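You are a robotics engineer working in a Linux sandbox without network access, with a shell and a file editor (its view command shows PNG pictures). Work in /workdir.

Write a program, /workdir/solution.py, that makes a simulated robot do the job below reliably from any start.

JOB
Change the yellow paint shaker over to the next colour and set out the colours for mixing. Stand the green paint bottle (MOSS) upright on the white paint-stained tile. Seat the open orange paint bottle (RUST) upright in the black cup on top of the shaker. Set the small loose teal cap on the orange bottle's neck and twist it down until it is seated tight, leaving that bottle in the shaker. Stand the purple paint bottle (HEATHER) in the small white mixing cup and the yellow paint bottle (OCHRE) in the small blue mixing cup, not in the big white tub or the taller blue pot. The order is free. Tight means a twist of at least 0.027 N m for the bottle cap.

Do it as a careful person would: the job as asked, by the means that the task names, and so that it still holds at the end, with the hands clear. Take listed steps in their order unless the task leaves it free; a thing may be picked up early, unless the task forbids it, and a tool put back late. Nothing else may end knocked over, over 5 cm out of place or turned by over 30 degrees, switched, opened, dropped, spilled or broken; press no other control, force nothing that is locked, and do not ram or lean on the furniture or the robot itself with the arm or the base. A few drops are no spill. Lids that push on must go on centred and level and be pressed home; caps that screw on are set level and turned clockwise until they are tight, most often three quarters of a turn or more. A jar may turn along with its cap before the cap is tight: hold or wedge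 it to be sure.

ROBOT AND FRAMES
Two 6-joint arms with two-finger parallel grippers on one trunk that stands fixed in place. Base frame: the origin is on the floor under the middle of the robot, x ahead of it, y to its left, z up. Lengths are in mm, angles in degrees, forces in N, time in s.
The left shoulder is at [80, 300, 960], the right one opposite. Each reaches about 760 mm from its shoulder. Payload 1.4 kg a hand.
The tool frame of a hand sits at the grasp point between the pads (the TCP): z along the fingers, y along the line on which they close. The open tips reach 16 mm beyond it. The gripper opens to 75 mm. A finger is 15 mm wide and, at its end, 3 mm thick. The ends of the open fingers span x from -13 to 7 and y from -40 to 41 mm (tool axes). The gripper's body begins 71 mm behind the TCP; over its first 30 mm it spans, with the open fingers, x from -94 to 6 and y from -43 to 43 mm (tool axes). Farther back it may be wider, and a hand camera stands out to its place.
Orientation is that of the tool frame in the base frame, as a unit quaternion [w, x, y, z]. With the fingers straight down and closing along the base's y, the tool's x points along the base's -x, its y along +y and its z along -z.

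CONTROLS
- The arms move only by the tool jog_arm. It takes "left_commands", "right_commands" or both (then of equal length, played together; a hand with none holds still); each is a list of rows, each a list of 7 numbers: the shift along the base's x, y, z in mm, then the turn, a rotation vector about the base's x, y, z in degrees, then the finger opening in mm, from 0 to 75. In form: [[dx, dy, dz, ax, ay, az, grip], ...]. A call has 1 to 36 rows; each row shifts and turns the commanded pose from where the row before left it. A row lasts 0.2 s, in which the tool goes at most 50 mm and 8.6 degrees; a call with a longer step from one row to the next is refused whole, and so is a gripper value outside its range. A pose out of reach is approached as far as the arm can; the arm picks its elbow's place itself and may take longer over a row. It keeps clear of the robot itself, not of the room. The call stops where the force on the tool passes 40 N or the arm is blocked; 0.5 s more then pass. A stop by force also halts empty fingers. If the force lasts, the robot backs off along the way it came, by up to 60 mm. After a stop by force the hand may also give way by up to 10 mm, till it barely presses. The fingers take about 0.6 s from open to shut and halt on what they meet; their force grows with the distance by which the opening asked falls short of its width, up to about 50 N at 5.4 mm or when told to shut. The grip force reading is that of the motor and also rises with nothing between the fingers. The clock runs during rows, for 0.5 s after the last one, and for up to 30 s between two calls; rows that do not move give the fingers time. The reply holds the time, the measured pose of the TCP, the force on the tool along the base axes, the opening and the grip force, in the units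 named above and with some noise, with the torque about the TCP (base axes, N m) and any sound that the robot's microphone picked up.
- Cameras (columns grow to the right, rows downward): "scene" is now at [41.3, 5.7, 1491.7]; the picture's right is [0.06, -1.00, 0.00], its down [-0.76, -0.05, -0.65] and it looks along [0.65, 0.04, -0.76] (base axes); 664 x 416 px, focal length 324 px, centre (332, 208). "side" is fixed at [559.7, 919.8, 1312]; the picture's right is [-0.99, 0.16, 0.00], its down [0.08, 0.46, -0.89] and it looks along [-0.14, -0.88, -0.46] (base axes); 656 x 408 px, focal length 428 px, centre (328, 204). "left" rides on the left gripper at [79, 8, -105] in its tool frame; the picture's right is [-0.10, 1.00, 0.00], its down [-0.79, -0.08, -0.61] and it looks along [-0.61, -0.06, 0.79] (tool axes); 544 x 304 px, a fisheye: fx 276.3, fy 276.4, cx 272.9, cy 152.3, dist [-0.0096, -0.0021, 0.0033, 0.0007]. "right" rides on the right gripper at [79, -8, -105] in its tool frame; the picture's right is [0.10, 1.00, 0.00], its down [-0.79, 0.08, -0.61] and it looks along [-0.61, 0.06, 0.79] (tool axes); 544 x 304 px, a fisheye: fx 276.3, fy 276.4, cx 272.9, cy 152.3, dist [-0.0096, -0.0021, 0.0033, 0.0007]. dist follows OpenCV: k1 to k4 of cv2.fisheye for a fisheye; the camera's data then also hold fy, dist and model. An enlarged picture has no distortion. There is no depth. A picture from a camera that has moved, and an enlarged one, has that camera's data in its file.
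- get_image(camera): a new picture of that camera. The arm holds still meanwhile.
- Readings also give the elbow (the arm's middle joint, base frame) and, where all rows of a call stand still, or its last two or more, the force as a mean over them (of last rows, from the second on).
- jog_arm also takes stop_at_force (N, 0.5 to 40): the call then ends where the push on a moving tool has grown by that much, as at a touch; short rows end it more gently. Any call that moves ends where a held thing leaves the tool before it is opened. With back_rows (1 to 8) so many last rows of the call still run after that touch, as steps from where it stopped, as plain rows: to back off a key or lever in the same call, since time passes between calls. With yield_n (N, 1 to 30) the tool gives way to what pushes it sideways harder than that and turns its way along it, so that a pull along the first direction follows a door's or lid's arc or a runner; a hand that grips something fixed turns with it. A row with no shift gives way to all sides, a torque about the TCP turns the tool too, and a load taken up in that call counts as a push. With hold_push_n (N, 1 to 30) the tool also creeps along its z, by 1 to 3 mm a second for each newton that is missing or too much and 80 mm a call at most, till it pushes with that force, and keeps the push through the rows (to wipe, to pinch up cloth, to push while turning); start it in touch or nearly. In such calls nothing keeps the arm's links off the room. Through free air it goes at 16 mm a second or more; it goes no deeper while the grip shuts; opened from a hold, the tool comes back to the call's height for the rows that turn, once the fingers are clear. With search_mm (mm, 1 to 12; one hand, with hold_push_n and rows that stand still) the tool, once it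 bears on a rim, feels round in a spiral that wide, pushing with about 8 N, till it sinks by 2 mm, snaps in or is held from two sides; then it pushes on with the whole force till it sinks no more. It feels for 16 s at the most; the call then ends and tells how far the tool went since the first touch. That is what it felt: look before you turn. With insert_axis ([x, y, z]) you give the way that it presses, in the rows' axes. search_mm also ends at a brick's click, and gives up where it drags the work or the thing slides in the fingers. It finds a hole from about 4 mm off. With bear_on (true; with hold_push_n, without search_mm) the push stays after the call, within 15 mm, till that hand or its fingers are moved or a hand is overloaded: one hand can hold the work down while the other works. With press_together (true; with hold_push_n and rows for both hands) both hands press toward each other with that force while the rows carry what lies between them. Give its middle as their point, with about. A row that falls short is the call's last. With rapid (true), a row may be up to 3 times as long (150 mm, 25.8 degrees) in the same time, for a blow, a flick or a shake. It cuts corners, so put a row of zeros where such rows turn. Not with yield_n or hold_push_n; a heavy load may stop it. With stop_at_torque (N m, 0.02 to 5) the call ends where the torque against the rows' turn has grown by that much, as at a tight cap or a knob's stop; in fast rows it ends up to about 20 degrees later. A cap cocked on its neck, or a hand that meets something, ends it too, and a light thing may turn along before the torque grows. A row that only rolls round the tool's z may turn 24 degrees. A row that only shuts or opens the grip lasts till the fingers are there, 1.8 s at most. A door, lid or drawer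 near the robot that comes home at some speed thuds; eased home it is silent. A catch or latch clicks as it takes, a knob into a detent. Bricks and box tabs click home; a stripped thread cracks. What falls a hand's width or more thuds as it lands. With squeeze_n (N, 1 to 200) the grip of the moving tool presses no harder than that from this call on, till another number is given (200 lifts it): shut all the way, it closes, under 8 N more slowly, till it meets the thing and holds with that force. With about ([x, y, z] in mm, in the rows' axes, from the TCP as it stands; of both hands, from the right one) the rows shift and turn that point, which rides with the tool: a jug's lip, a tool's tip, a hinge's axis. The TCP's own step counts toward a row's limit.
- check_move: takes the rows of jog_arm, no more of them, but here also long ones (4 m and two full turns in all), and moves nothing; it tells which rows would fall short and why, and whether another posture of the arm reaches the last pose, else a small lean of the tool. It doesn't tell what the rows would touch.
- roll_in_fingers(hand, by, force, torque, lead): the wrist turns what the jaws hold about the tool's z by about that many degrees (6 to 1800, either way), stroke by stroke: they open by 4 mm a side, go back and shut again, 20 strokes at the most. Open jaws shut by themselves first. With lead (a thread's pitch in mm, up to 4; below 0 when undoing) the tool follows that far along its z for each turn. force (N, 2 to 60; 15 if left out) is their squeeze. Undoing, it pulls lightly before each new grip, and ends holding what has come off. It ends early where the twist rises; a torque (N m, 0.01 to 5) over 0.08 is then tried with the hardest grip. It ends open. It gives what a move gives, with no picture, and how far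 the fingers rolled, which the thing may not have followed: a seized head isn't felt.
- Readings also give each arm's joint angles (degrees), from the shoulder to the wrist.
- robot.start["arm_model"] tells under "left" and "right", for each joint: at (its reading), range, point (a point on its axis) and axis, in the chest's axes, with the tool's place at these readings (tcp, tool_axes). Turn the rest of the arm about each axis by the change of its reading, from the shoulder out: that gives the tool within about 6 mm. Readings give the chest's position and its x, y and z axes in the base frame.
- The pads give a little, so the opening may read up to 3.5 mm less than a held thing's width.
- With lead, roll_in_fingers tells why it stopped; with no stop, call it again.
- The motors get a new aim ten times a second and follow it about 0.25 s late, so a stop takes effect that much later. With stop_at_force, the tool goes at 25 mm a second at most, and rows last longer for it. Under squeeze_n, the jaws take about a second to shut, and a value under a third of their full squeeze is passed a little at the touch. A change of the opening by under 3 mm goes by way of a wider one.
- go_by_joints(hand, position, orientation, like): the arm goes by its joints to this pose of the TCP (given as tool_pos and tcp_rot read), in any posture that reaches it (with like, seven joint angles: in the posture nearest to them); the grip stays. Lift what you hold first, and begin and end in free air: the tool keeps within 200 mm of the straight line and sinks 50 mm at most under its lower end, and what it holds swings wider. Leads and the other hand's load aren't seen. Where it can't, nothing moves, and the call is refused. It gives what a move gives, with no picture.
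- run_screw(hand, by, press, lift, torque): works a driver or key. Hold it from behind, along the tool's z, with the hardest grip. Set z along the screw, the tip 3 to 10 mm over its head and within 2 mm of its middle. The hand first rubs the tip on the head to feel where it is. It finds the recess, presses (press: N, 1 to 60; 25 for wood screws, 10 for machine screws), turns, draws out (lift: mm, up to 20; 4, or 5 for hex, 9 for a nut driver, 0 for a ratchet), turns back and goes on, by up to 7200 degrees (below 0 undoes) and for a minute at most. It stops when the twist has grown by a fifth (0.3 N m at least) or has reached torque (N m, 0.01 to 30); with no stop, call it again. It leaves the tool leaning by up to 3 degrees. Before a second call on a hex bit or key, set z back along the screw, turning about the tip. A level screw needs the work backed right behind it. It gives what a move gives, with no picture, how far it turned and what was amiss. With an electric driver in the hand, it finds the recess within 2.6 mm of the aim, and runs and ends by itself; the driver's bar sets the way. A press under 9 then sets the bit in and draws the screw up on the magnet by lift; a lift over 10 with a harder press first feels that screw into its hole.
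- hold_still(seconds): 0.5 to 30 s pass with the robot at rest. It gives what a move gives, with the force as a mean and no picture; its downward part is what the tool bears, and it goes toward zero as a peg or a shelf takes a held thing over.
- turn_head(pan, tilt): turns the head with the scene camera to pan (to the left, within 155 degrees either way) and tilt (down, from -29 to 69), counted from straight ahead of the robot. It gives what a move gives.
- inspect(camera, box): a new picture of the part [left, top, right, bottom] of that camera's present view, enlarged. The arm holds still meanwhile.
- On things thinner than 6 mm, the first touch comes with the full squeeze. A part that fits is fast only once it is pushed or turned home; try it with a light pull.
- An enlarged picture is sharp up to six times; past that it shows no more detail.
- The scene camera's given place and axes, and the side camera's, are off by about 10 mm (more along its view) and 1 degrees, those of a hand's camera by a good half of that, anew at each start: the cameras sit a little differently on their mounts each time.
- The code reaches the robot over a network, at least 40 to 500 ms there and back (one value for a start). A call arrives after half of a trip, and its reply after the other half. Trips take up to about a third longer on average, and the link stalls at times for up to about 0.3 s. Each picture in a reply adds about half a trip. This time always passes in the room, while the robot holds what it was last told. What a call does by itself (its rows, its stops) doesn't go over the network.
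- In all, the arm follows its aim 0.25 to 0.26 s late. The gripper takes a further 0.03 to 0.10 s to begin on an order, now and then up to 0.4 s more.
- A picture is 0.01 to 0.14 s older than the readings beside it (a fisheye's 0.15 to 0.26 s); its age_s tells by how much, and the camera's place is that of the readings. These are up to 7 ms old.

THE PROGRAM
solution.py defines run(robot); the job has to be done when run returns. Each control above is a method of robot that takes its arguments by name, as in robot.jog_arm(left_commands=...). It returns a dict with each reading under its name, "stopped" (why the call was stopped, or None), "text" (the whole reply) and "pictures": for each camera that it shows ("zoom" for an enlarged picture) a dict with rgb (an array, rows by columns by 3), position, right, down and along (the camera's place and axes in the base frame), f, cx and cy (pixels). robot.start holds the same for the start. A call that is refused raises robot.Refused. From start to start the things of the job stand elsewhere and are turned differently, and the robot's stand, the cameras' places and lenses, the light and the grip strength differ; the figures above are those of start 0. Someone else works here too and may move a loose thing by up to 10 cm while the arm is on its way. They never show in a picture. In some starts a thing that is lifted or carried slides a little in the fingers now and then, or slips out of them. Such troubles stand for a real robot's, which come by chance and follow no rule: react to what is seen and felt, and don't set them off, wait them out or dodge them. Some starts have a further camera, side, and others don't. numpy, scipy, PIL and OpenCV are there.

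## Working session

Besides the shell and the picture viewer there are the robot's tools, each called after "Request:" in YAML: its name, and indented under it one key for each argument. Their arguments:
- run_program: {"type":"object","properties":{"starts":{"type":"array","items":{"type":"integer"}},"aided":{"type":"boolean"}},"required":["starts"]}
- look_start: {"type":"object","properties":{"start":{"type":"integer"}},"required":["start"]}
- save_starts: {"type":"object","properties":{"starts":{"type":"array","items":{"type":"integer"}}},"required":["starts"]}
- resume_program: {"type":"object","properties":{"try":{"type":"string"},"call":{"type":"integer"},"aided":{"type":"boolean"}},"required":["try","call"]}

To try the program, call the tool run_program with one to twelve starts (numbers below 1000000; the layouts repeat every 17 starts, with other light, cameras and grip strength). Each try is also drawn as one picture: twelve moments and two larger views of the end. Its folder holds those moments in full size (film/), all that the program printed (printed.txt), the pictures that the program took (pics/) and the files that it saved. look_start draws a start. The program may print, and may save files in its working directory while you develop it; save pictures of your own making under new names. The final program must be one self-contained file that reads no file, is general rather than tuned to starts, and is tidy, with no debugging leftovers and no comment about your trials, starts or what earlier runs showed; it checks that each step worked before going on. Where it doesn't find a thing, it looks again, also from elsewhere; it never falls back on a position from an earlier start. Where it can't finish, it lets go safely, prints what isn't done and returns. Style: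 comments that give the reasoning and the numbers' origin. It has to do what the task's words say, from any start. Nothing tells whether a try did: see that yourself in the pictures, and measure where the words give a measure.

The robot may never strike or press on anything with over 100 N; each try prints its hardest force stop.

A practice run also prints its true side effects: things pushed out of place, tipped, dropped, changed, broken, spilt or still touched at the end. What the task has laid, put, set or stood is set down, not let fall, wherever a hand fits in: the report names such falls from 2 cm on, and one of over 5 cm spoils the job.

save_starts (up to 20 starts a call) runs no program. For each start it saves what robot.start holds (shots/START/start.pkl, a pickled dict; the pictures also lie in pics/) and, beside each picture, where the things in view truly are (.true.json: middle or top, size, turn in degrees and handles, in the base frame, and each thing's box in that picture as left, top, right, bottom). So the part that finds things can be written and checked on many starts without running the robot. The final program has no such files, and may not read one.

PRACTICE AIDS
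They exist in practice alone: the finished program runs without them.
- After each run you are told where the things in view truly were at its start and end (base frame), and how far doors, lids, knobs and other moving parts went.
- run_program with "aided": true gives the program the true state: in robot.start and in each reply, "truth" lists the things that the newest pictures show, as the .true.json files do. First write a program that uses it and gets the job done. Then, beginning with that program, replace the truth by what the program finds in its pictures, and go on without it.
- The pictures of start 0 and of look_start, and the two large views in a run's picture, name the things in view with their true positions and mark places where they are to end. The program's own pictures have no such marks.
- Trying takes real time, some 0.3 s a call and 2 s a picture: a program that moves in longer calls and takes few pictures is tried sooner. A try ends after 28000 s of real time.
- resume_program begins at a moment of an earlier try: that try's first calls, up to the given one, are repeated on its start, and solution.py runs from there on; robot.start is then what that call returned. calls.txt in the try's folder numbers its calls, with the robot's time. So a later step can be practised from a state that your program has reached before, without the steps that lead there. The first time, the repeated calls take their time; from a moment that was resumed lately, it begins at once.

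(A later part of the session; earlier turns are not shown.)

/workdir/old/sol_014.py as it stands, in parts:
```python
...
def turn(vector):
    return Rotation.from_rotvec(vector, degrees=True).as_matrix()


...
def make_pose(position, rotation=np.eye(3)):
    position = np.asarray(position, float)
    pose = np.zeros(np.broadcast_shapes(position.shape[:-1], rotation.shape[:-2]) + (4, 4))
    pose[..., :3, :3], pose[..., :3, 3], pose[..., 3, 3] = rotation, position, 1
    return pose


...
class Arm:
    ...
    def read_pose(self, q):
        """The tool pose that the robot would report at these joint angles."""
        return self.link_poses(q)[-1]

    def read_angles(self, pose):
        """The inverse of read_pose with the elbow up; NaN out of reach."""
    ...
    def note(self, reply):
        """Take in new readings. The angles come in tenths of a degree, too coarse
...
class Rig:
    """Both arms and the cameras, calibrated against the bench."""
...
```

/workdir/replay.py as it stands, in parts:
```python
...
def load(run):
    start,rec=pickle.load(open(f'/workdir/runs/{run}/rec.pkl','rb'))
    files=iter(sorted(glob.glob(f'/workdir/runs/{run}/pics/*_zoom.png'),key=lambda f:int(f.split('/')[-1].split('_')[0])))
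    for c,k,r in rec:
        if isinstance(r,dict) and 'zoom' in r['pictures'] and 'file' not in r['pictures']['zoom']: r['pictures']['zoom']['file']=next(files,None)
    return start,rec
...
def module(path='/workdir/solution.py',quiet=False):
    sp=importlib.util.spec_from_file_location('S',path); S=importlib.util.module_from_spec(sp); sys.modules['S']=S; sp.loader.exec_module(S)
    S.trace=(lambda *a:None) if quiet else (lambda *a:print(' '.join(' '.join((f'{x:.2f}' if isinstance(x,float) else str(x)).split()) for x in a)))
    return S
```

```bash
cd /workdir; cat src/h_job.py
```

```text
# ---------------------------------------------------------------- moving things

class Mover:
    """Takes a thing from wherever it stands or lies and sets it down on its holder."""

    SQUEEZE = 15  # some fifty times a bottle's weight, and gentle on the open one

    def __init__(self, scene):
        self.scene, self.rig = scene, scene.rig

    def move(self, thing, holder):
        if any(holder.bears(other) for other in self.scene.placed(thing, holder)):
            raise Setback(f"something else is on the {holder.name}")
        if plan := self.plan(thing, thing.pose, holder.seat):
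            self.pick_up(thing, *plan)
            self.put_on(plan[0], holder)
            return
        # A fallen thing may lie so that no grip can turn it upright: it is laid better first.
        for spot in self.free_spots(thing)[:6]:
            for heading, tilt in [(0, 0), *product(range(0, 360, 45), [90])]:
                halt = shifted(resting(thing.shape, heading, tilt), spot)
                if self.plan(thing, halt, holder.seat) and (plan := self.plan(thing, thing.pose, halt)):
                    self.pick_up(thing, *plan)
                    self.carry_over(plan[0], halt)
                    self.set_down(plan[0], halt)
                    return
        raise Setback(f"no hand can take the {thing.name} from where it is to the {holder.name}")

    def plan(self, thing, source, target):
        """The handiest arm, grip, grasp and hand pose at the source for a move, or None."""
        riders = [other for other in self.scene.placed() if thing.bears(other)]
        least, best = np.inf, None
        for arm in self.rig.arms:
            planner = Planner(self.scene, arm, thing, *riders)
            for cost, grip, grasp in planner.grasps(thing):
                for pose in (target, source):
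                    more, hand = planner.best_stand(pose, grasp, grip.width + JAW_ROOM, least - cost)
                    if hand is None:
                        break
                    cost += more
                else:
                    least, best = cost, (arm, grip, grasp, hand)
        trace("plan", thing.name, least, best and (best[0].side, tuple(best[1]), round(180 - tilt_of(best[2])), round(np.degrees(np.arctan2(best[3][1, 2], best[3][0, 2])))))
        return best

    def free_spots(self, thing):
        """Bare places well inside the bench, first those where a wrist turns most freely."""
        planner = Planner(self.scene, self.rig.left, thing)
        spots = grid(np.arange(300, 600, 45), np.arange(-500, 600, 45), [BENCH])
        inside = (self.rig.bench_area.find_simplex((spots[:, None] + around(35, 35))[..., :2]) >= 0).all(1)
        spots = spots[inside & (planner.tree.query(spots)[0] > 55)]
        here = next((arm.pose for arm in self.rig.arms if arm.load is thing), thing.pose)[:3, 3]
        return sorted(spots, key=lambda spot: 2 * spot[0] + np.linalg.norm(spot - here))

    def pick_up(self, thing, arm, grip, grasp, hand):
        Planner(self.scene, arm).travel(arm.angles_for(backed(hand, BACK_OFF)))
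        arm.set_jaws(grip.width + JAW_ROOM)
        # Someone may have moved it meanwhile, so it is looked at from afar and again from close by.
        for back in (25, 0):
            self.scene.must_see(thing, arm, with_head=back > 0)
            hand = stood_like(hand @ grasp, thing.pose) @ np.linalg.inv(grasp)
            arm.glide(backed(hand, back or 1.5), 15 if back else 6)
        arm.settle(hand, (1.0, 1.2))
        miss = seen_from(arm.pose, hand[:3, 3])
        arm.set_jaws(0, self.SQUEEZE)
        trace("gripped", thing.name, miss, arm.gap)
        if abs(arm.gap + 1 - grip.width) > 3:  # the pads give by about 1 mm
            raise Setback(f"the jaws did not close on the {thing.name} as they should")
        riders = [other for other in self.scene.placed() if thing.bears(other)]
        lift = Planner(self.scene, arm, thing, *riders).free_height(thing.shape, thing.pose)
        for taken in (thing, *riders):
            taken.pose = None
        arm.load, arm.grasp = thing, shifted(grasp, miss * [1, 0, 1])  # the jaws centre it
        arm.glide(shifted(hand, lift * UP), 8)
        self.check_load(arm)

    def check_load(self, arm):
        """See whether the load has slid or swung in the fingers. Returns by how far its foot has."""
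        thing, shape, hand = arm.load, arm.load.shape, arm.pose
        view = self.rig.hand_close_up(arm, transform(hand @ arm.grasp, shape.middle), shape.size + 18)
        hand = arm.pose
        was = hand @ arm.grasp
        spread = [3, 0.5, 3, 1, 4, 1]  # between flat pads it can only slide along them and swing

        def rated(pose, doubt):
            return agreement(shape, pose, [view]) + 0.5 * likeness(shape, pose, view)[0] - doubt, pose

        options = [rated(fit_shape(shape, was, [view], np.divide(spread, [6, 1, 6, 2, 6, 2]), hand, (1, 1)), 0)]
        if options[0][0] < 0.95:
            slides = (grid(np.arange(-16, 17, 2), [0], np.arange(-16, 17, 2))) @ hand[:3, :3].T
            guesses = []
            for swing in range(-60, 61, 10):
                pose = turned_about(was, transform(hand, [0, 0, 8]), swing * hand[:3, 1])
                scores = likeness(shape, pose, view, slides)
                guesses.append((scores.max(), shifted(pose, slides[scores.argmax()])))
            options += [rated(fit_shape(shape, guess, [view], spread, hand), 0.12)
                        for _, guess in [(0, was), *sorted(guesses, key=first)[-4:]]]
        evidence, pose = max(options, key=first)
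        trace("in hand", thing.name, np.array([o[0] for o in options]), pose[:3, 3] - was[:3, 3], tilt_of(pose, was[:3, 2]), arm.gap)
        if arm.gap < 5 or evidence < 0.55:
            raise Setback(f"the {thing.name} is no longer properly in the hand")
        arm.grasp = np.linalg.inv(hand) @ pose
        return np.linalg.norm(pose[:3, 3] - was[:3, 3])

    def carry_over(self, arm, seat):
        planner = Planner(self.scene, arm)
        _, hand = planner.best_stand(seat, arm.grasp, arm.gap + JAW_ROOM)
        if hand is None:
            raise Setback(f"the {arm.load.name} cannot be set there as it is held")
        planner.travel(arm.angles_for(shifted(hand, planner.free_height(arm.load.shape, seat) * UP)))

    def put_on(self, arm, holder):
        for attempt in range(3):
            self.carry_over(arm, holder.seat)
            views = [self.rig.hand_view(arm), self.rig.head_close_up(holder.middle, 70)]
            there = self.scene.confirm(holder, views)
            if there or (there is None and attempt > 0):
                return self.set_down(arm, holder.seat, 0.6 if arm.load is self.scene.cap else 1.3)
            self.look_past(arm, holder)
        raise Setback(f"the {holder.name} does not stay where it was")

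    def look_past(self, arm, holder):
        """Find a holder that has been moved, drawing the loaded hand aside if it is in the way."""
        here = arm.angles + arm.slack
        for swing in (0, -20, 20):
            if swing:
                Planner(self.scene, arm).travel(here + [swing, -12, 0, 0, 0, 0])
            else:
                arm.follow([here + [0, -12, 0, 0, 0, 0]], 25)
            holder.pose = None
            self.scene.update(self.rig.survey())
            if holder.pose is not None:
                return
        raise Setback(f"the {holder.name} is gone")

    def set_down(self, arm, seat, tolerance=1.5):
        """Lower the load in stages, to 1 mm over its seat: the shaker starts if its cup sinks by 2.5."""

        def hand(height):
            return shifted(stood_like(arm.pose @ arm.grasp, seat), height * UP) @ np.linalg.inv(arm.grasp)

        def come_to(height, within):
            goal = hand(height)
            arm.glide(goal, 6 if height > 5 else 3)
            arm.settle(goal, within)
            trace("come to", height, (arm.pose @ arm.grasp)[:3, 3] - seat[:3, 3])

        if self.check_load(arm) > 6:
            self.carry_over(arm, seat)
        come_to(Planner(self.scene, arm).free_height(arm.load.shape, seat), (2, 4))
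        for _ in range(3):
            come_to(11, (1.5 * tolerance, 3))
            self.rig.hand_view(arm)
            if self.check_load(arm) < 2:
                break
        come_to(4, (tolerance, 1.5))
        come_to(1, (2 * tolerance, 1.5))
        self.let_go(arm, seat)

    def let_go(self, arm, pose=None):
        """Open the jaws and draw back along the fingers, as far as the arm can."""
        arm.set_jaws(min(75.0, max(arm.gap + JAW_ROOM, 30)))
        if arm.load is not None:
            arm.load.pose, arm.load = pose, None
        path = arm.line_to(backed(arm.pose, BACK_OFF))
        path = path[np.minimum.accumulate(arm.leeway(path)) > 0.5]
        if len(path):
            arm.follow(path, 12)

    def make_safe(self):
        """After a setback: set down what is still held, and take the hands off the work."""
        for arm in self.rig.arms:
            with suppress(Setback):
                if arm.load is not None and arm.gap > 5:
                    self.put_aside(arm)
            with suppress(Setback):
                if not self.rig.at_rest(arm):
                    self.let_go(arm)

    def put_aside(self, arm):
        """Set the load on a bare place: upright if the hand can turn it so, else as it hangs."""
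        planner, shape = Planner(self.scene, arm), arm.load.shape
        for tilt, spot in product((0, 90, tilt_of(arm.pose @ arm.grasp)), self.free_spots(arm.load)[:5]):
            for heading in range(0, 360, 45) if tilt else [0]:
                seat = shifted(resting(shape, heading, tilt), spot)
                if planner.best_stand(seat, arm.grasp, arm.gap + JAW_ROOM)[1] is not None:
                    self.carry_over(arm, seat)
                    goal = stood_like(arm.pose @ arm.grasp, seat) @ np.linalg.inv(arm.grasp)
                    arm.glide(shifted(goal, 2 * UP), 4)
                    return self.let_go(arm, seat)


# ---------------------------------------------------------------- twisting the cap

class Capper:
    """Screws the cap down with the left hand while the right holds the bottle in the shaker.

    The shaker's cup is too shallow to keep the bottle from turning, and pressing on it starts
    the motor. The fingers are broad wedges, so two hands fit on the 7 cm bottle only with
    their tips, and from opposite sides.
    """

    # The right tips pass 2 mm over the cup's rim, with that hand's camera 13 mm over the bench.
    HOLD, HOLD_PITCH, HOLD_SQUEEZE = Grip(18, 4, 25), 75, 25
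    TWIST, TWIST_PITCH, TWIST_SQUEEZE = Grip(61.3, 6.5, 17.3), 55, 15
    TWIST_OPENING = 24.0  # between strokes; any wider, a tip would touch the other hand
    SECTOR = 45  # the left hand keeps within so many degrees of opposite the right
    # Three times the 0.027 N m asked for, as the stop counts from whatever twist the closing
    # jaws have left. The thread bears 0.3 N m.
    TORQUE = 0.08
    BACK_OFF = 55

    def __init__(self, scene):
        self.scene, self.rig = scene, scene.rig
        self.tight = False

    def hand(self, grip, pitch, yaw):
        foot = make_pose(self.scene.orange.pose[:3, 3], turn([0, 0, yaw]))
        return foot @ np.linalg.inv(grasp_for(grip, pitch))

    def plan(self):
        """The right hand's yaw, and the yaws between which the left hand strokes."""
        scene, rig = self.scene, self.rig

        def costs(arm, grip, pitch, yaws):
            planner, found = Planner(scene, arm, scene.orange, scene.cap, scene.shaker), {}
            for yaw in yaws:
                hand = self.hand(grip, pitch, yaw)
                postures = arm.angles_for(np.array([backed(hand, back) for back in (0, 25, self.BACK_OFF)]))
                found[yaw] = planner.cost(postures, 40) if arm.leeway(postures).min() > 6 else np.inf
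            return found

        holds = costs(rig.right, self.HOLD, self.HOLD_PITCH, range(50, 125, 5))
        twists = costs(rig.left, self.TWIST, self.TWIST_PITCH, range(-180, 0, 5))
        options = []
        for yaw, cost in holds.items():
            sector = range(yaw - 180 + self.SECTOR, yaw - 181 - self.SECTOR, -5)
            for free, stroke in groupby(sector, lambda angle: twists[angle] < 1.5):
                stroke = list(stroke)
                if free and len(stroke) > 3 and np.isfinite(cost):
                    options.append((cost + 15 / len(stroke), yaw, stroke[0], stroke[-1]))
        if not options:
            raise Setback("both hands cannot get at the bottle in the shaker")
        trace("twist plan", min(options))
        return min(options)[1:]

    def close_in(self, arm, hand, opening):
        """Bring open jaws round the bottle. Held so level, a hand sees little of the bench,
        so the bottle itself, as the head has placed it, tells where the hand is."""
        bottle, scene = self.scene.orange, self.scene
        Planner(scene, arm).travel(arm.angles_for(shifted(backed(hand(), self.BACK_OFF), 6 * UP)))
        arm.set_jaws(opening)
        scene.must_see(bottle, None)
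        for back in (22, 1.5):
            view = self.rig.hand_close_up(arm, bottle.middle, 50)
            seen = fit_shape(bottle.shape, bottle.pose, [view], [1, 1, 2, 0, 0, 0], screens=scene.screens(bottle))
            sure = agreement(bottle.shape, seen, [view], scene.screens(bottle))
            trace("close in", arm.side, sure, seen[:3, 3] - bottle.pose[:3, 3], arm.drift)
            if sure < 0.45:
                raise Setback(f"the {arm.side} hand does not see the bottle in the shaker")
            # Along the line of sight one picture tells less than the calibration does.
            miss, sight = seen[:3, 3] - bottle.pose[:3, 3], unit(bottle.middle - view.eye)
            arm.drift = arm.drift - miss + 0.7 * (miss @ sight) * sight
            arm.glide(shifted(backed(hand(), back), 0.15 * back * UP), 6)
        arm.settle(hand(), (1.0, 1.2))

    def sweep(self, start, end, step, **options):
        """Swing the left hand round the bottle's axis. Returns the yaw at which it ends."""
        arm = self.rig.left
        yaws = np.linspace(start, end, 2 + int(abs(end - start) / step))[1:]
        arm.play([arm.angles_for(self.hand(self.TWIST, self.TWIST_PITCH, yaw)) for yaw in yaws], **options)
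        return np.degrees(np.arctan2(arm.pose[1, 2], arm.pose[0, 2]))

    def strokes(self, start, end, most, **options):
        """Turn the cap by up to `most` degrees, from and back to `start` with open jaws.

        Returns how far it turned, and whether two strokes running were stopped by its twist.
        """
        left, right = self.rig.arms
        turned, stops = 0.0, 0
        while stops < 2 and turned < most:
            left.settle(self.hand(self.TWIST, self.TWIST_PITCH, start), (1.0, 1.2), 6)
            left.set_jaws(0, self.TWIST_SQUEEZE)
            if abs(left.gap + 1 - self.TWIST.width) > 2.5 or abs(right.gap + 1 - self.HOLD.width) > 2.5:
                raise Setback("a hand has lost its hold on the cap or the bottle")
            yaw = self.sweep(start, end, 2.5, **options)
            turned += abs(yaw - start)
            stops = stops + 1 if left.twist_stop else 0
            trace("stroke", turned, stops, left.gap, right.gap, left.pose[:3, 3] - self.hand(self.TWIST, self.TWIST_PITCH, yaw)[:3, 3])
            left.set_jaws(self.TWIST_OPENING)
            self.sweep(yaw, start, 5)
        return turned, stops == 2

    def cap_gap(self):
        """How far the cap stands above its seat, seen side-on by the left hand."""
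        scene, bottle = self.scene, self.scene.orange
        view = self.rig.hand_close_up(self.rig.left, transform(bottle.pose, 42 * UP), 42)
        body = fit_shape(bottle.shape, bottle.pose, [view], [2, 2, 2, 2, 2, 0], screens=scene.screens(bottle))
        seat = body @ make_pose(CAP_SEAT * UP)
        cap = fit_shape(CAP, shifted(seat, UP), [view], [0.1, 0.1, 3, 0, 0, 0], screens=[(bottle.shape, body)])
        trace("cap gap", seen_from(seat, cap[:3, 3]), agreement(CAP, cap, [view]), agreement(bottle.shape, body, [view], scene.screens(bottle)), tilt_of(body))
        return seen_from(seat, cap[:3, 3])[2]

    def tighten(self):
        left, right = self.rig.arms
        yaw, start, end = self.plan()
        twisting = partial(self.hand, self.TWIST, self.TWIST_PITCH, start)
        self.close_in(right, partial(self.hand, self.HOLD, self.HOLD_PITCH, yaw), self.HOLD.width + 12)
        right.set_jaws(0, self.HOLD_SQUEEZE)
        self.close_in(left, twisting, self.TWIST_OPENING + 2)
        # The thread is one turn long; the rest is for a cap that spins a while before it catches.
        turned, stopped = self.strokes(start, end, 720, stop_at_torque=self.TORQUE)
        left.glide(backed(twisting(), 30), 8)
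        # A cocked cap resists too, but stands nearly a pitch too high and has hardly turned.
        self.tight = stopped and self.cap_gap() < THREAD_PITCH * (0.8 if turned > 270 else 0.45)
        if stopped and not self.tight:
            left.glide(twisting(), 6)
            self.sweep(start, end, 5)
            self.strokes(end, start, turned + 90)
        for arm in (left, right):
            arm.set_jaws(self.HOLD.width + 12 if arm is right else arm.opening)
            arm.glide(backed(arm.pose, self.BACK_OFF), 10)
        if not self.tight:
            raise Setback("the cap " + ("jammed before its seat" if stopped else "turns without getting tight"))
        print(f"The cap turned by {turned:.0f} degrees and then held against {self.TORQUE} N m.")


# ---------------------------------------------------------------- the job

Step = namedtuple("Step", "words things is_ready is_done do")


class Job:
    """Looks at the bench, does one step that is still open, and looks again, till none is left."""

    TRIES = 6  # for each step
    UPRIGHT = 6  # degrees

    def __init__(self, robot):
        self.rig = Rig(robot)
        scene = self.scene = Scene(self.rig)
        self.mover, self.capper = Mover(scene), Capper(scene)
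        seat = self.placing("seat the orange bottle in the shaker", scene.orange, scene.shaker,
                            lambda: not scene.shaker.bears(scene.green))
        self.steps = [
            self.placing("stand the green bottle on the tile", scene.green, scene.tile), seat,
            Step("set the cap on the orange bottle", (scene.cap, scene.orange), seat.is_done,
                 self.capped, partial(self.mover.move, scene.cap, scene.orange)),
            Step("twist the cap tight", (), lambda: seat.is_done() and self.capped(),
                 lambda: self.capper.tight and self.capped(), self.capper.tighten),
            self.placing("stand the purple bottle in the white cup", scene.purple, scene.white_cup),
            self.placing("stand the yellow bottle in the blue cup", scene.yellow, scene.blue_cup)]

    def placing(self, words, thing, holder, is_ready=lambda: True):
        return Step(words, (thing, holder), is_ready,
                    lambda: holder.bears(thing) and tilt_of(thing.pose) < self.UPRIGHT,
                    partial(self.mover.move, thing, holder))

    def capped(self):
        return self.scene.orange.bears(self.scene.cap)

    def park(self):
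        for arm in self.rig.arms:
            if not self.rig.at_rest(arm):
                try:
                    Planner(self.scene, arm).travel(self.rig.rest_angles(arm))
                except Setback:
                    self.rig.swing_aside(arm)

    def look(self, survey):
        self.scene.update(survey)
        self.scene.map_clutter(survey)
        self.survey = survey

    def find(self, things):
        """Look from elsewhere for those of the things that the head has not found."""
        views = self.rig.further_views()
        while missing := [thing for thing in things if thing.pose is None]:
            view = next(views, None)
            if view is None:
                raise Setback(f"the {missing[0].name} is nowhere to be seen")
            for thing in missing:
                self.scene.seek(thing, [view])
        views.close()
        self.scene.map_clutter(self.survey)

    def work(self):
        for arm in self.rig.arms:
            self.rig.swing_aside(arm)
        self.look(self.rig.calibrate())
        tries = dict.fromkeys(self.steps, 0)
        while waiting := [step for step in self.steps
                          if not step.is_done() and step.is_ready() and tries[step] < self.TRIES]:
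            # After two setbacks the other steps get their turn: they may clear the way.
            step = min(waiting, key=lambda step: tries[step] // 2)
            tries[step] += 1
            trace("STEP", step.words)
            try:
                self.find(step.things)
                step.do()
            except Setback as setback:
                print(f"Setback while trying to {step.words}: {setback}.")
                trace("SETBACK", setback)
                self.mover.make_safe()
            self.park()
            self.look(self.rig.survey())
            self.capper.tight &= self.scene.cap.pose is None or self.scene.orange.pose is None or self.capped()


def run(robot):
    job = Job(robot)
    try:
        job.work()
    except Setback as setback:
        print(f"Cannot go on: {setback}.")
    left_over = [step.words for step in job.steps if not step.is_done()]
    print(f"Not done: {'; '.join(left_over)}." if left_over else "The job is done.")
```

```bash
cd /workdir; cat src/dev.py; cat replay.py; cat t_job.py; cat t_dump.py; cat vw.py; cat n.sh; cat pic.py; cat t_trail.py; ls runs
```

```text
import pickle as _pickle, time as _time, traceback as _tb
np.set_printoptions(suppress=True, linewidth=220, precision=2)
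_REC = []; _SEEN = set()
def trace(*a):
    t = next((r['time_s'] for _, _, r in reversed(_REC) if isinstance(r, dict) and 'time_s' in r), 0)
    n = sum(1 for c, _, r in _REC if c == 'inspect')
    with open('notes.txt', 'a') as f:
        print(f'[{len(_REC)} {t:.0f}s]', ' '.join(' '.join((f'{x:.2f}' if isinstance(x, float) else str(x)).split()) for x in a), file=f)
class Recorder:
    def __init__(s, robot):
        s._r = robot; s.start = robot.start; s.Refused = robot.Refused; s._old = []
        if globals().get('RESUME') and 'replay' not in vars(robot):
            import sys; sys.path.insert(0, '/workdir'); import replay
            s.start, old = replay.load(RESUME[0]); s._old = old[:RESUME[1]]; s._withpic = replay.withpic
    def __getattr__(s, name):
        def f(**k):
            try:
                if len(_REC) < len(s._old):
                    c, _, r = s._old[len(_REC)]; assert c == name, ('diverged', len(_REC), c, name)
                    if isinstance(r, str): raise s.Refused(r)
                    r = s._withpic(0, 0, r)
                else: r = getattr(s._r, name)(**k)
            except s.Refused as e:
                _REC.append((name, k, str(e))); trace('REFUSED', name, e); raise
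            _REC.append((name, k, r))
            if 'truth' in r and name == 'inspect':
                t = r['truth']; t = t['things'] if isinstance(t, dict) else t
                now = [f"{x['name'].split()[-1]}{[int(c) for c in x['centre']]}t{x['tilt']}y{x['yaw']:.0f}".replace(' ', '') for x in t if x['name'] in ('paint bottle', 'bottle cap', 'mixing cup', 'palette tile', 'paint shaker') and 'centre' in x]
                new = [x for x in now if x not in _SEEN]; _SEEN.update(now)
                if new: trace('   TRUTH', *new)
            for key in r:
                if 'sound' in key or 'heard' in key or 'short' in key: trace('REPLY', key, r[key])
            if r.get('stopped'): trace('STOPPED', r['stopped'])
            return r
        return f
_run = run
def run(robot):
    R = Recorder(robot)
    try: _run(R)
    except Exception: trace(_tb.format_exc()); raise
    finally:
        if 'replay' not in vars(robot):
            slim = [(c, k, {**r, 'pictures': {n: {a: b for a, b in p.items() if a != 'rgb'} for n, p in r['pictures'].items()}} if isinstance(r, dict) else r) for c, k, r in _REC]
            _pickle.dump((R.start, slim), open('rec.pkl', 'wb'))
import pickle,cv2,glob,importlib.util,sys,os,numpy as np
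class Done(BaseException): pass
def load(run):
    start,rec=pickle.load(open(f'/workdir/runs/{run}/rec.pkl','rb'))
    files=iter(sorted(glob.glob(f'/workdir/runs/{run}/pics/*_zoom.png'),key=lambda f:int(f.split('/')[-1].split('_')[0])))
    for c,k,r in rec:
        if isinstance(r,dict) and 'zoom' in r['pictures'] and 'file' not in r['pictures']['zoom']: r['pictures']['zoom']['file']=next(files,None)
    return start,rec
def withpic(run,i,r):
    for n,p in r['pictures'].items():
        if 'rgb' not in p: p['rgb']=cv2.imread(p['file'])[...,::-1].copy()
    return r
class Replay:
    class Refused(Exception): pass
    def __init__(s,run,stop=10**9): s.run=run; s.start,s.rec=load(run); s.i=0; s.replay=True; s.stop=stop
    def __getattr__(s,name):
        def f(**k):
            if s.i>=min(len(s.rec),s.stop): raise Done()
            c,_,r=s.rec[s.i]
            if c!=name: print('replay diverged at',s.i,c,name); raise Done()
            s.i+=1
            if isinstance(r,str): raise s.Refused(r)
            return withpic(s.run,s.i-1,r)
        return f
def module(path='/workdir/solution.py',quiet=False):
    sp=importlib.util.spec_from_file_location('S',path); S=importlib.util.module_from_spec(sp); sys.modules['S']=S; sp.loader.exec_module(S)
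    S.trace=(lambda *a:None) if quiet else (lambda *a:print(' '.join(' '.join((f'{x:.2f}' if isinstance(x,float) else str(x)).split()) for x in a)))
    return S
import replay,sys,os,time,numpy as np
S=replay.module(); os.chdir('/tmp')
for s in sys.argv[1:]:
    t=time.time()
    try: S.run(replay.Replay(s,int(os.environ.get('STOP',10**9))))
    except replay.Done: pass
    print('cpu',time.time()-t)
# dump each confirm / check_load of a run (views and state) for offline perception tests
import replay,sys,os,numpy as np,pickle
def one(run):
    S=replay.module(f'/workdir/runs/{run}/solution.py',quiet=True); os.chdir('/tmp')
    R=replay.Replay(run); job=S.Job(R); rig=job.rig; out=[]; V={}
    def keep(v):
        if id(v) not in V:
            solids=[S.Arm.FINGERS[1],S.Arm.FINGERS[-1],*S.Arm.HAND,S.Arm.WRIST,S.Arm.FOREARM]
            V[id(v)]=(v,{**{k:x for k,x in vars(v).items() if k not in('tones','colours')},'screens':[(solids.index(s),p) for s,p in v.screens]})
        return V[id(v)][1]
    def state(): return {t.name:None if t.pose is None else t.pose.copy() for t in job.scene.things}
    def truth(): return next((r['truth'] for c,k,r in R.rec[:R.i][::-1] if isinstance(r,dict) and 'truth' in r),None)
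    cf=S.Scene.confirm
    def confirm(self,thing,views,*a,**k):
        out.append(dict(kind='confirm',i=R.i,name=thing.name,state=state(),views=[keep(v) for v in views],truth=truth())); return cf(self,thing,views,*a,**k)
    S.Scene.confirm=confirm
    hc=S.Rig.hand_close_up
    def close(self,arm,*a):
        v=hc(self,arm,*a); out.append(dict(kind='close',i=R.i,name=arm.load and arm.load.name,state=state(),views=[keep(v)],hand=arm.pose,grasp=arm.grasp,truth=truth())); return v
    S.Rig.hand_close_up=close
    if run in ('014_start3','014_start6'): R.stop={'014_start3':457,'014_start6':389}[run]
    if run.startswith('013'): R.stop=284
    if run=='014_start6': S.Mover.free_spots=(lambda f:lambda s,t:f(s,t) if R.i<389 else [])(S.Mover.free_spots)
    try: job.work()
    except replay.Done: pass
    pickle.dump(out,open(f'/workdir/runs/{run}/dump.pkl','wb')); print(run,len(out))
for r in sys.argv[1:]: one(r)
import replay,pickle,numpy as np,cv2,mont
S=replay.module(quiet=True)
def views(s,run='008'):
    T,V=pickle.load(open(f'/workdir/runs/{run}_start{s}/views.pkl','rb')); out=[]
    for n,d in V:
        v=S.View.__new__(S.View); vars(v).update(d); out.append((n,v))
    return T,out
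def draw(v,items,crop=None,out=240):
    im=(255*((v.rgb*v.gain).clip(0,255)/255)**0.8).astype(np.uint8)[...,::-1].copy(); k=1; o=np.zeros(2)
    if crop:
        sh,P=items[0]; m=S.transform(P,[0,0,sh.height/2]); c=v.project(m); h=crop*sh.size*v.f/S.seen_from(v.pose,m)[2]; k=out/2/h; o=c-h
        im=cv2.warpAffine(im,np.c_[k*np.eye(2),-k*o],(out,out),flags=cv2.INTER_CUBIC)
    for sh,P in items:
        for u in S.edge_probes(sh,P,v)[1]: cv2.circle(im,tuple(((u-o)*k*16).astype(int)),8,(0,255,0),-1,cv2.LINE_AA,4)
        _,px,rt,fd=S.find_edges(sh,P,v,2,(),False)
        for u in (px+rt*fd[:,None])[np.isfinite(fd)]: cv2.circle(im,tuple(((u-o)*k*16).astype(int)),8,(0,0,255),-1,cv2.LINE_AA,4)
    return im
SH=lambda:dict(green=(S.bottle_shape('green',1),'green'),purple=(S.bottle_shape('purple',1),'purple'),yellow=(S.bottle_shape('yellow',1),'yellow'),orange=(S.bottle_shape('orange',0),'orange'),white=(S.cup_shape('white'),'white'),blue=(S.cup_shape('blue'),'blue'),shaker=(S.SHAKER,'yellow'),cap=(S.CAP,'teal'))
pal=np.array([(128,128,0),(255,120,0),(0,200,0),(0,120,255),(200,0,150),(0,255,255),(255,255,255),(90,130,170),(180,100,255),(0,0,0)],np.uint8)
def survey(s):
    T,V=views(s); v=S.stitch([v for n,v in V if n=='survey']); vars(v).pop('tones',0); vars(v).pop('colours',0); v.screens=[]; return T,v
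def dump(run):
    out=pickle.load(open(f'/workdir/runs/{run}/dump.pkl','rb')); V={}
    solids=[S.Arm.FINGERS[1],S.Arm.FINGERS[-1],*S.Arm.HAND,S.Arm.WRIST,S.Arm.FOREARM]
    for e in out:
        for k,d in enumerate(e['views']):
            if id(d) not in V:
                v=S.View.__new__(S.View); vars(v).update(d); v.screens=[(solids[s],p) for s,p in d['screens']]; V[id(d)]=(d,v)
            e['views'][k]=V[id(d)][1]
    return out
_SC=[]
def scene_of(e):
    if not _SC: _SC.append(S.Scene(None))
    sc=_SC[0]
    for t in sc.things: t.pose=e['state'][t.name]
    return sc,next((t for t in sc.things if t.name==e['name']),None)
#!/bin/bash
# n.sh RUN from to : notes between call numbers, without routine confirms
awk -v a=${2:-0} -v b=${3:-99999} '{n=substr($1,2)+0} n>=a&&n<=b' runs/$1/notes.txt | python3 -c "
import sys,re
L=sys.stdin.read().splitlines()
for i,l in enumerate(L):
    m=re.match(r'(\[\d+ \S+\]) confirm (.*?) ([\d.]+) \[',l)
    if m:
        same=sum(x.startswith(m[1]+' confirm') for x in L)
        if same>3 and float(m[3])>(1.55 if m[2]=='tile' else 1.25): continue
    print(l[:170].replace('array','').replace(' ]',']').replace('[ ','['))
"
import sys,replay,mont,cv2
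run=sys.argv[1]; cols=int(sys.argv[2]); sc=float(sys.argv[3]); st,rec=replay.load(run); ims=[]
for a in sys.argv[4:]:
    lo,*hi=map(int,a.split('-'))
    for i in range(lo,(hi[0] if hi else lo)+1):
        if i>len(rec): break
        c,k,r=rec[i-1]
        if c=='inspect':
            im=cv2.imread(r['pictures']['zoom']['file']); s=416/im.shape[0]; im=cv2.resize(im,None,fx=min(s,664/im.shape[1]),fy=min(s,664/im.shape[1]),interpolation=cv2.INTER_AREA); im=(255*(im/255)**0.75).astype('uint8'); cv2.putText(im,f"{i} {k['camera']}",(5,22),0,0.8,(0,255,0),2); ims.append(im)
mont.mont(ims,'/workdir/v/a.png',cols,sc); print(len(ims))
import replay,sys,glob,numpy as np,pickle
S=replay.module('/workdir/old/sol_014.py',quiet=True); np.set_printoptions(precision=2,suppress=True,linewidth=200)
from scipy.spatial.transform import Rotation as Ro
ALL=[]
for ri,f in enumerate(sorted(glob.glob('runs/01[34]*'))):
    st,rec=replay.load(f[5:])
    class R: start=st
    rig=S.Rig(R)
    for arm in rig.arms:
        s=arm.side; cmd=arm.read_pose(arm.angles); out=[]
        for c,k,r in rec:
            if c!='jog_arm' or s+'_commands' not in k or isinstance(r,str): continue
            q0=arm.angles.copy(); qs=[arm.read_angles(cmd)]
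            for row in k[s+'_commands']: cmd=S.make_pose(cmd[:3,3]+row[:3],S.turn(row[3:6])@cmd[:3,:3]); qs.append(arm.read_angles(cmd))
            arm.note(r)
            if r['stopped'] or np.linalg.norm(cmd[:3,3]-r[s+'_tool_pos'])>16: cmd=arm.read_pose(arm.angles); continue
            if len(qs)>3: out.append((qs[-1]-arm.angles,qs[-1]-qs[-3],arm.angles-q0,arm.angles))
        lag,v,mv,q=map(np.array,zip(*out)); ALL.append((lag,v,mv,q))
        print(f[5:],s[0],*[' '.join(f'{np.median(lag[(sg*v[:,j]>0.05)&(sg*mv[:,j]>0.3),j]):5.2f}' for sg in (1,-1))+' |' for j in range(6)])
lag,v,mv,q=[np.vstack(x) for x in zip(*ALL)]
for j in range(6):
    for sg in (1,-1):
        print(j,sg,*[f"[{lo}: n{m.sum()} {np.percentile(sg*lag[m,j],[10,50,90]) if m.sum()>3 else ''}]" for lo,hi in ((.02,.15),(.15,.5),(.5,1.2),(1.2,30)) for m in [(sg*v[:,j]>lo)&(sg*v[:,j]<hi)&(sg*mv[:,j]>0.15)]])
002_start0
003_start0
003_start15
003_start4
004_start0
004_start15
004_start4
005_start0
005_start4
006_start1
006_start14
006_start16
006_start3
006_start5
006_start9
007_start0
008_start0
008_start12
008_start15
008_start2
008_start6
008_start9
009_start0
010_start0
011_start0
012_start0
013_start0
013_start9
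014_start1
014_start2
014_start3
014_start4
014_start5
014_start6
```

```bash
cd /workdir; cat > t_trail2.py <<'E'
import replay,sys,glob,numpy as np,pickle
S=replay.module('/workdir/old/sol_014.py',quiet=True); np.set_printoptions(precision=2,suppress=True,linewidth=200)
for ri,f in enumerate(sorted(glob.glob('runs/01[34]*'))):
    st,rec=replay.load(f[5:])
    class R: start=st
    rig=S.Rig(R)
    for arm in rig.arms:
        s=arm.side; cmd=arm.read_pose(arm.angles); out=[]
        for i,(c,k,r) in enumerate(rec):
            if c!='jog_arm' or s+'_commands' not in k or isinstance(r,str): continue
            q0=arm.angles.copy(); qs=[arm.read_angles(cmd)]
            for row in k[s+'_commands']: cmd=S.make_pose(cmd[:3,3]+row[:3],S.turn(row[3:6])@cmd[:3,:3]); qs.append(arm.read_angles(cmd))
            arm.note(r); d=cmd[:3,3]-r[s+'_tool_pos']
            if f.endswith('014_start3') and s=='right' and 370<i<392: print(i,len(qs),d,qs[-1]-arm.angles,qs[-1]-qs[0],arm.angles)
            if r['stopped'] or np.linalg.norm(d)>16: break
            if len(qs)>3: out.append((qs[-1]-arm.angles,qs[-1]-qs[-3],arm.angles-q0,arm.angles,d))
        lag,v,mv,q,d=map(np.array,zip(*out))
        print(f[5:],s[0],len(lag),*[' '.join(f'{np.median(lag[(sg*v[:,j]>0.05)&(sg*mv[:,j]>0.3),j]):5.2f}' for sg in (1,-1))+' |' for j in range(6)],np.linalg.norm(d,axis=1).max().round(1))
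E
OMP_NUM_THREADS=1 python3 t_trail2.py 2>&1 | grep -v Warn
```

```text
013_start0 l 66  0.26 -0.18 |  0.44 -0.80 |  0.31 -0.37 |  0.44 -0.42 |  0.35 -0.32 |  0.26 -0.38 | 11.0
013_start0 r 15  0.16 -0.13 |  0.71 -0.62 |  0.46 -0.27 |  0.37 -0.31 |  0.36 -0.37 |  0.28 -0.27 | 8.3
013_start9 l 73  0.16 -0.07 |  0.52 -0.84 | -0.00 -0.62 |  0.79  0.04 |  0.37 -0.10 |  0.09 -0.39 | 13.7
013_start9 r 17  0.22 -0.35 |  0.56 -1.01 |  0.50  0.22 |  0.10 -0.43 |  0.23 -0.29 |  0.28 -0.30 | 10.5
014_start1 l 89  0.05 -0.28 |  0.54 -0.70 |  0.20 -0.74 |  0.61 -0.30 |  0.17 -0.23 | -0.00 -0.50 | 12.7
014_start1 r 41  0.19 -0.18 |  0.93 -0.38 |  0.52 -0.25 |  0.20 -0.54 |  0.30 -0.22 |  0.31 -0.22 | 10.5
014_start2 l 65  0.28 -0.21 |  0.66 -0.71 |  0.46 -0.56 |  0.42 -0.69 |  0.12 -0.21 |  0.19 -0.42 | 12.4
014_start2 r 42  0.20 -0.46 |  0.80 -0.56 |  0.92 -0.04 | -0.39 -1.04 |  0.24 -0.55 |  0.29 -0.32 | 10.7
014_start3 l 64  0.19 -0.23 |  0.47 -0.74 |  0.59 -0.33 |  0.27 -0.87 |  0.10 -0.25 |  0.21 -0.27 | 10.9
014_start3 r 35  0.27 -0.22 |  0.47 -0.87 |  0.33 -0.55 |  0.36 -0.25 |  0.23 -0.46 |  0.16 -0.36 | 11.5
014_start4 l 88  0.23 -0.15 |  0.65 -0.58 |  0.08 -0.63 |  0.43 -0.28 |  0.25 -0.23 |  0.18 -0.10 | 12.1
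014_start4 r 48  0.23 -0.11 |  0.53 -0.81 |  0.60 -0.12 | -0.02 -0.90 |  0.17 -0.29 |  0.55 -0.01 | 12.9
014_start5 l 67  0.23 -0.19 |  0.53 -0.73 |  0.28 -0.42 |  0.46 -0.47 |  0.36 -0.21 |  0.29 -0.06 | 13.4
014_start5 r 43  0.14 -0.29 |  0.88 -0.50 |  1.03  0.08 | -0.34 -1.70 |  0.23 -0.43 |  0.61  0.07 | 13.9
014_start6 l 65  0.23 -0.19 |  0.59 -0.65 |  0.28 -0.45 |  0.35 -0.64 |  0.38 -0.37 |  0.30 -0.29 | 12.6
014_start6 r 21  0.26 -0.13 |  0.59 -0.78 |  0.49 -0.23 |  0.18 -0.40 |  0.37 -0.31 |  0.39 -0.26 | 11.4
```

```bash
cd /workdir; cat > t_trail3.py <<'E'
import replay,sys,glob,numpy as np,pickle
S=replay.module('/workdir/old/sol_014.py',quiet=True); np.set_printoptions(precision=1,suppress=True,linewidth=200)
run,s,lo,hi=sys.argv[1:5]
st,rec=replay.load(run)
class R: start=st
rig=S.Rig(R); arm=getattr(rig,s)
cmd=arm.read_pose(arm.angles); out=[]
T=np.array([0.22,0.62,0.4,0.48,0.28,0.28])
for i,(c,k,r) in enumerate(rec):
    if c!='jog_arm' or s+'_commands' not in k or isinstance(r,str): continue
    q0=arm.angles.copy(); qs=[arm.read_angles(cmd)]
    for row in k[s+'_commands']: cmd=S.make_pose(cmd[:3,3]+row[:3],S.turn(row[3:6])@cmd[:3,:3]); qs.append(arm.read_angles(cmd))
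    arm.note(r); d=cmd[:3,3]-r[s+'_tool_pos']
    if len(qs)>3 and int(lo)<i<int(hi): print(i,len(qs),d,qs[-1]-arm.angles,''.join('+' if x>.05 else '-' if x<-.05 else '0' for x in qs[-1]-qs[-3]),arm.angles.round().astype(int))
    if r['stopped'] or np.linalg.norm(d)>16: cmd=arm.read_pose(arm.angles); print('resync',r['stopped'])
E
OMP_NUM_THREADS=1 python3 t_trail3.py 014_start5 right 0 9999; echo;  python3 t_trail3.py 014_start3 right 340 400
```

```text
1 20 [-0.9  0.1  0.6] [-0.3 -0.6  0.4 -0.4 -0.2 -0.2] --+--- [-77   0  96  74  89  -7]
28 13 [ 0.8  0.4 -1.5] [ 0.2  0.4 -0.2  0.1  0.3  0.4] ++-+++ [-10  28  67  81  90   0]
30 13 [-0.  -0.2  4.2] [-0.2 -0.7  0.2 -0.3 -0.5 -0.3] --+--- [-10  22  75  65  66 -51]
32 11 [ 2.   1.6 -2.3] [ 0.2  0.3  0.2 -0.7  0.2  0.4] ++--++ [ 5 31 70 30 90  0]
34 11 [-0.9  0.3  6.9] [ 0.3 -0.8 -0.2  0.3  0.7  0.3] +--+++ [ 20  27  69  66 114  51]
36 13 [-3.6 -0.   2.5] [ 0.1 -0.5  0.   0.6 -0.5 -0.6] +-++-- [25 17 70 68 90  0]
38 13 [-0.2  2.4 -3.3] [ 0.2  0.6 -0.2  0.1 -0.3 -0.6] ++-+-- [ 27  29  66  72  69 -56]
40 12 [ 3.1  3.4 -1.5] [ 0.1  0.8 -0.7 -0.5  0.3  0.3] ++--++ [44 36 61 43 98  9]
42 9 [-1.3 -3.3  4.2] [-0.2 -0.9  0.4  0.3  0.3  0.6] --++++ [ 40  31  63  67 107  40]
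44 22 [0.3 2.6 1.4] [-0.  -0.4  0.1  0.4 -0.4 -0.3] --++-- [-77  -1  96  74  89  -7]
159 31 [-0.7  1.6 -4.8] [ 0.1  0.9 -0.5 -0.3 -0.5 -0. ] ++---- [ 30  60  58   2  27 -32]
163 9 [-0.2  2.2 -6.3] [ 0.2  1.  -0.8  0.2  0.5  0.6] ++-+++ [ 32  65  51   3  29 -30]
165 7 [-0.9  2.1 -6.9] [ 0.3  1.2 -1.3  0.9  0.4  0.4] ++-+++ [ 34  70  44   3  30 -28]
246 9 [-0.8 -2.3  2.1] [-0.2 -0.5  0.6 -0.1 -0.5  0.2] --++-- [ 29  60  59   0  26 -32]
248 31 [-3.2  2.5 -6.2] [-0.5 -0.5  1.9 -1.   0.2  0.6] --++++ [-76  -1  94  76  89  -7]
255 17 [-0.7  2.3 -5.2] [ 0.1  0.7  1.2 -2.  -0.3  0.5] +-+--- [-12 -17 153 -16  78 -11]
259 8 [ 3.2 -0.7 -4.8] [-0.2  1.7 -0.1 -1.9 -0.2  0.8] ++--++ [-10   3 146 -28  80 -10]
262 11 [-4.   0.6 -8.9] [-0.3  0.4  1.3 -0.7 -0.4  0.3] --++-- [-13 -26 153  -7  78 -12]
263 17 [-2.7 -1.1 -5.8] [-0.7  0.4  0.9 -0.8  0.   0.7] -+-+++ [-76   0  95  75  89  -7]
270 17 [-1.4  1.4 -4.9] [-0.1  0.5  1.4 -2.3 -0.5  0.2] +-+--- [-13 -15 152 -16  78 -11]
274 8 [ 2.6  0.7 -4.6] [ 0.1  1.5  0.  -1.8  0.   0.8] ++--++ [-11   5 145 -29  79 -10]
276 7 [ 3.  -0.5 -4.5] [-0.2  1.6  0.1 -2.3 -0.1  1.2] ++--++ [-10  10 143 -31  80 -10]
288 6 [ 3.1 -1.5  2.3] [-0.4  0.3  0.2 -1.8 -0.5  0.3] ---+-- [-10   6 141 -25  80 -10]
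290 13 [ 1.8  1.7 -6.9] [ 0.1  0.9 -0.2 -0.5  0.1  0.9] ++-+++ [ 0 41 73  4 88 -4]
291 5 [  0.4   0.5 -10.8] [-0.1  0.9  0.8 -1.5 -0.4  0.8] -++--+ [-1 45 72  4 88 -4]
295 4 [ 1.2 -0.7 -8.5] [-0.2  0.8  0.5 -1.4 -0.6  0.7] -++--+ [-1 45 72  4 88 -4]
297 11 [ -0.8  -0.8 -13.9] [-0.3  1.2  1.  -2.  -0.7  0.7] 0++-00 [-1 48 76 -3 88 -4]
304 6 [ -1.5  -0.1 -12.7] [-0.2  1.   1.  -1.6 -0.4  1.1] -++--+ [-1 49 78 -5 87 -4]
310 5 [ 1.3  2.2 -8.3] [ 0.1  1.1  0.2 -1.5 -0.3  0.7] 0+---+ [-1 49 78 -6 87 -4]
312 11 [-1.5  1.5  0.7] [ 0.2 -0.5  0.9 -0.8  0.4  0.7] 0-+++0 [  0  29 101  -8  87  -4]
313 20 [-2.5  0.9 -1.3] [-0.5 -0.6  0.9 -0.6 -0.1  0.1] ---++- [-76   0  95  75  89  -7]
320 17 [-1.3  1.  -5.1] [ 0.1 -0.   1.3 -1.4  0.1  1. ] +++-0+ [ 12   0 118  26  89  -2]
324 8 [ 0.7 -0.5 -7. ] [-0.2  0.9  0.5 -1.3 -0.1  0.7] -+---0 [ 11  12 118  14  89  -2]
326 8 [ 2.7  0.2 -5.9] [-0.1  0.9  0.5 -1.9  0.   0.7] 0+--00 [ 11  17 116  11  89  -2]
338 6 [2.5 3.1 4.6] [ 0.3 -0.5  0.1 -0.8  0.   0.6] +--++- [ 11  15 114  14  89  -3]
340 10 [ 0.8 -0.6 -6.8] [-0.2  0.5  0.6 -0.8 -0.3  0.6] -+-+0- [ 0 35 69 36 88 -4]
341 5 [ -0.7   0.3 -11.7] [-0.1  0.8  1.1 -1.1 -0.3  0.9] +++-++ [ 0 38 70 36 88 -4]
345 4 [ 0.5  2.9 -7. ] [ 0.1  0.3  1.2 -1.4 -0.5  0.7] ++---+ [ 1 39 68 37 88 -4]
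346 11 [ -1.1   1.9 -12.1] [-0.   0.8  1.3 -1.7 -0.6  0.7] 0++-00 [ 0 41 75 28 88 -4]
351 6 [ 3.   3.1 -6.8] [ 0.1  0.9  0.2 -1.4 -0.6  0.8] 0+---+ [ 1 41 76 28 88 -4]
362 5 [ -0.8  -0.7 -11.3] [-0.2  0.9  0.9 -1.3 -0.3  0.7] -++--+ [ 0 42 76 27 88 -4]
370 11 [-4.6  1.1 -2.5] [ 0.2 -0.6  1.3 -0.2  0.4  0.9] +-++0+ [ 1 26 84 34 89 -4]
371 18 [-2.8  3.4 -4.7] [-0.6 -0.7  1.8 -0.8 -0.3  0.1] --++0- [-76   0  95  75  89  -7]

342 5 [ 2.1  3.2 16.2] [ 0.3 -1.3 -0.1 -0.3 -0.  -0.2] 0-0000 [ 6 54 65  2 88  1]
resync None
344 11 [-3.5 -3.7 -7.4] [-0.4  0.   1.1 -0.2 -0.3 -0.5] --+--0 [ 5 32 91 -4 88  1]
345 22 [ -3.4  -0.6 -10.1] [-0.5  0.6  1.8 -1.3  0.2 -0.3] --+++- [-76  -2  95  76  89  -6]
385 13 [ -1.4  -1.4 -15.9] [-0.1  0.9  2.5 -1.7  0.3  0.1] ++-+++ [-9 28 64 82 90  0]
387 13 [ -2.9  -0.9 -11.5] [ 0.2 -0.8  3.5 -2.4  1.  -0.3] --+--- [-11  22  71  67  65 -51]
389 10 [ -1.4   0.2 -21.9] [ 0.1  1.3  1.5 -0.5  0.2  0.3] ++--++ [ 5 30 69 30 90  0]
resync None
391 11 [-5.7 -1.8  8.7] [-0.2 -1.4  0.2  0.7 -0.2 -0.2] --++-0 [ 5 14 79 35 90  0]
392 19 [-3.4  2.   7.2] [-0.6 -0.9 -0.7  1.1 -0.2 -0.8] --++-- [-76   0  97  74  89  -6]
```

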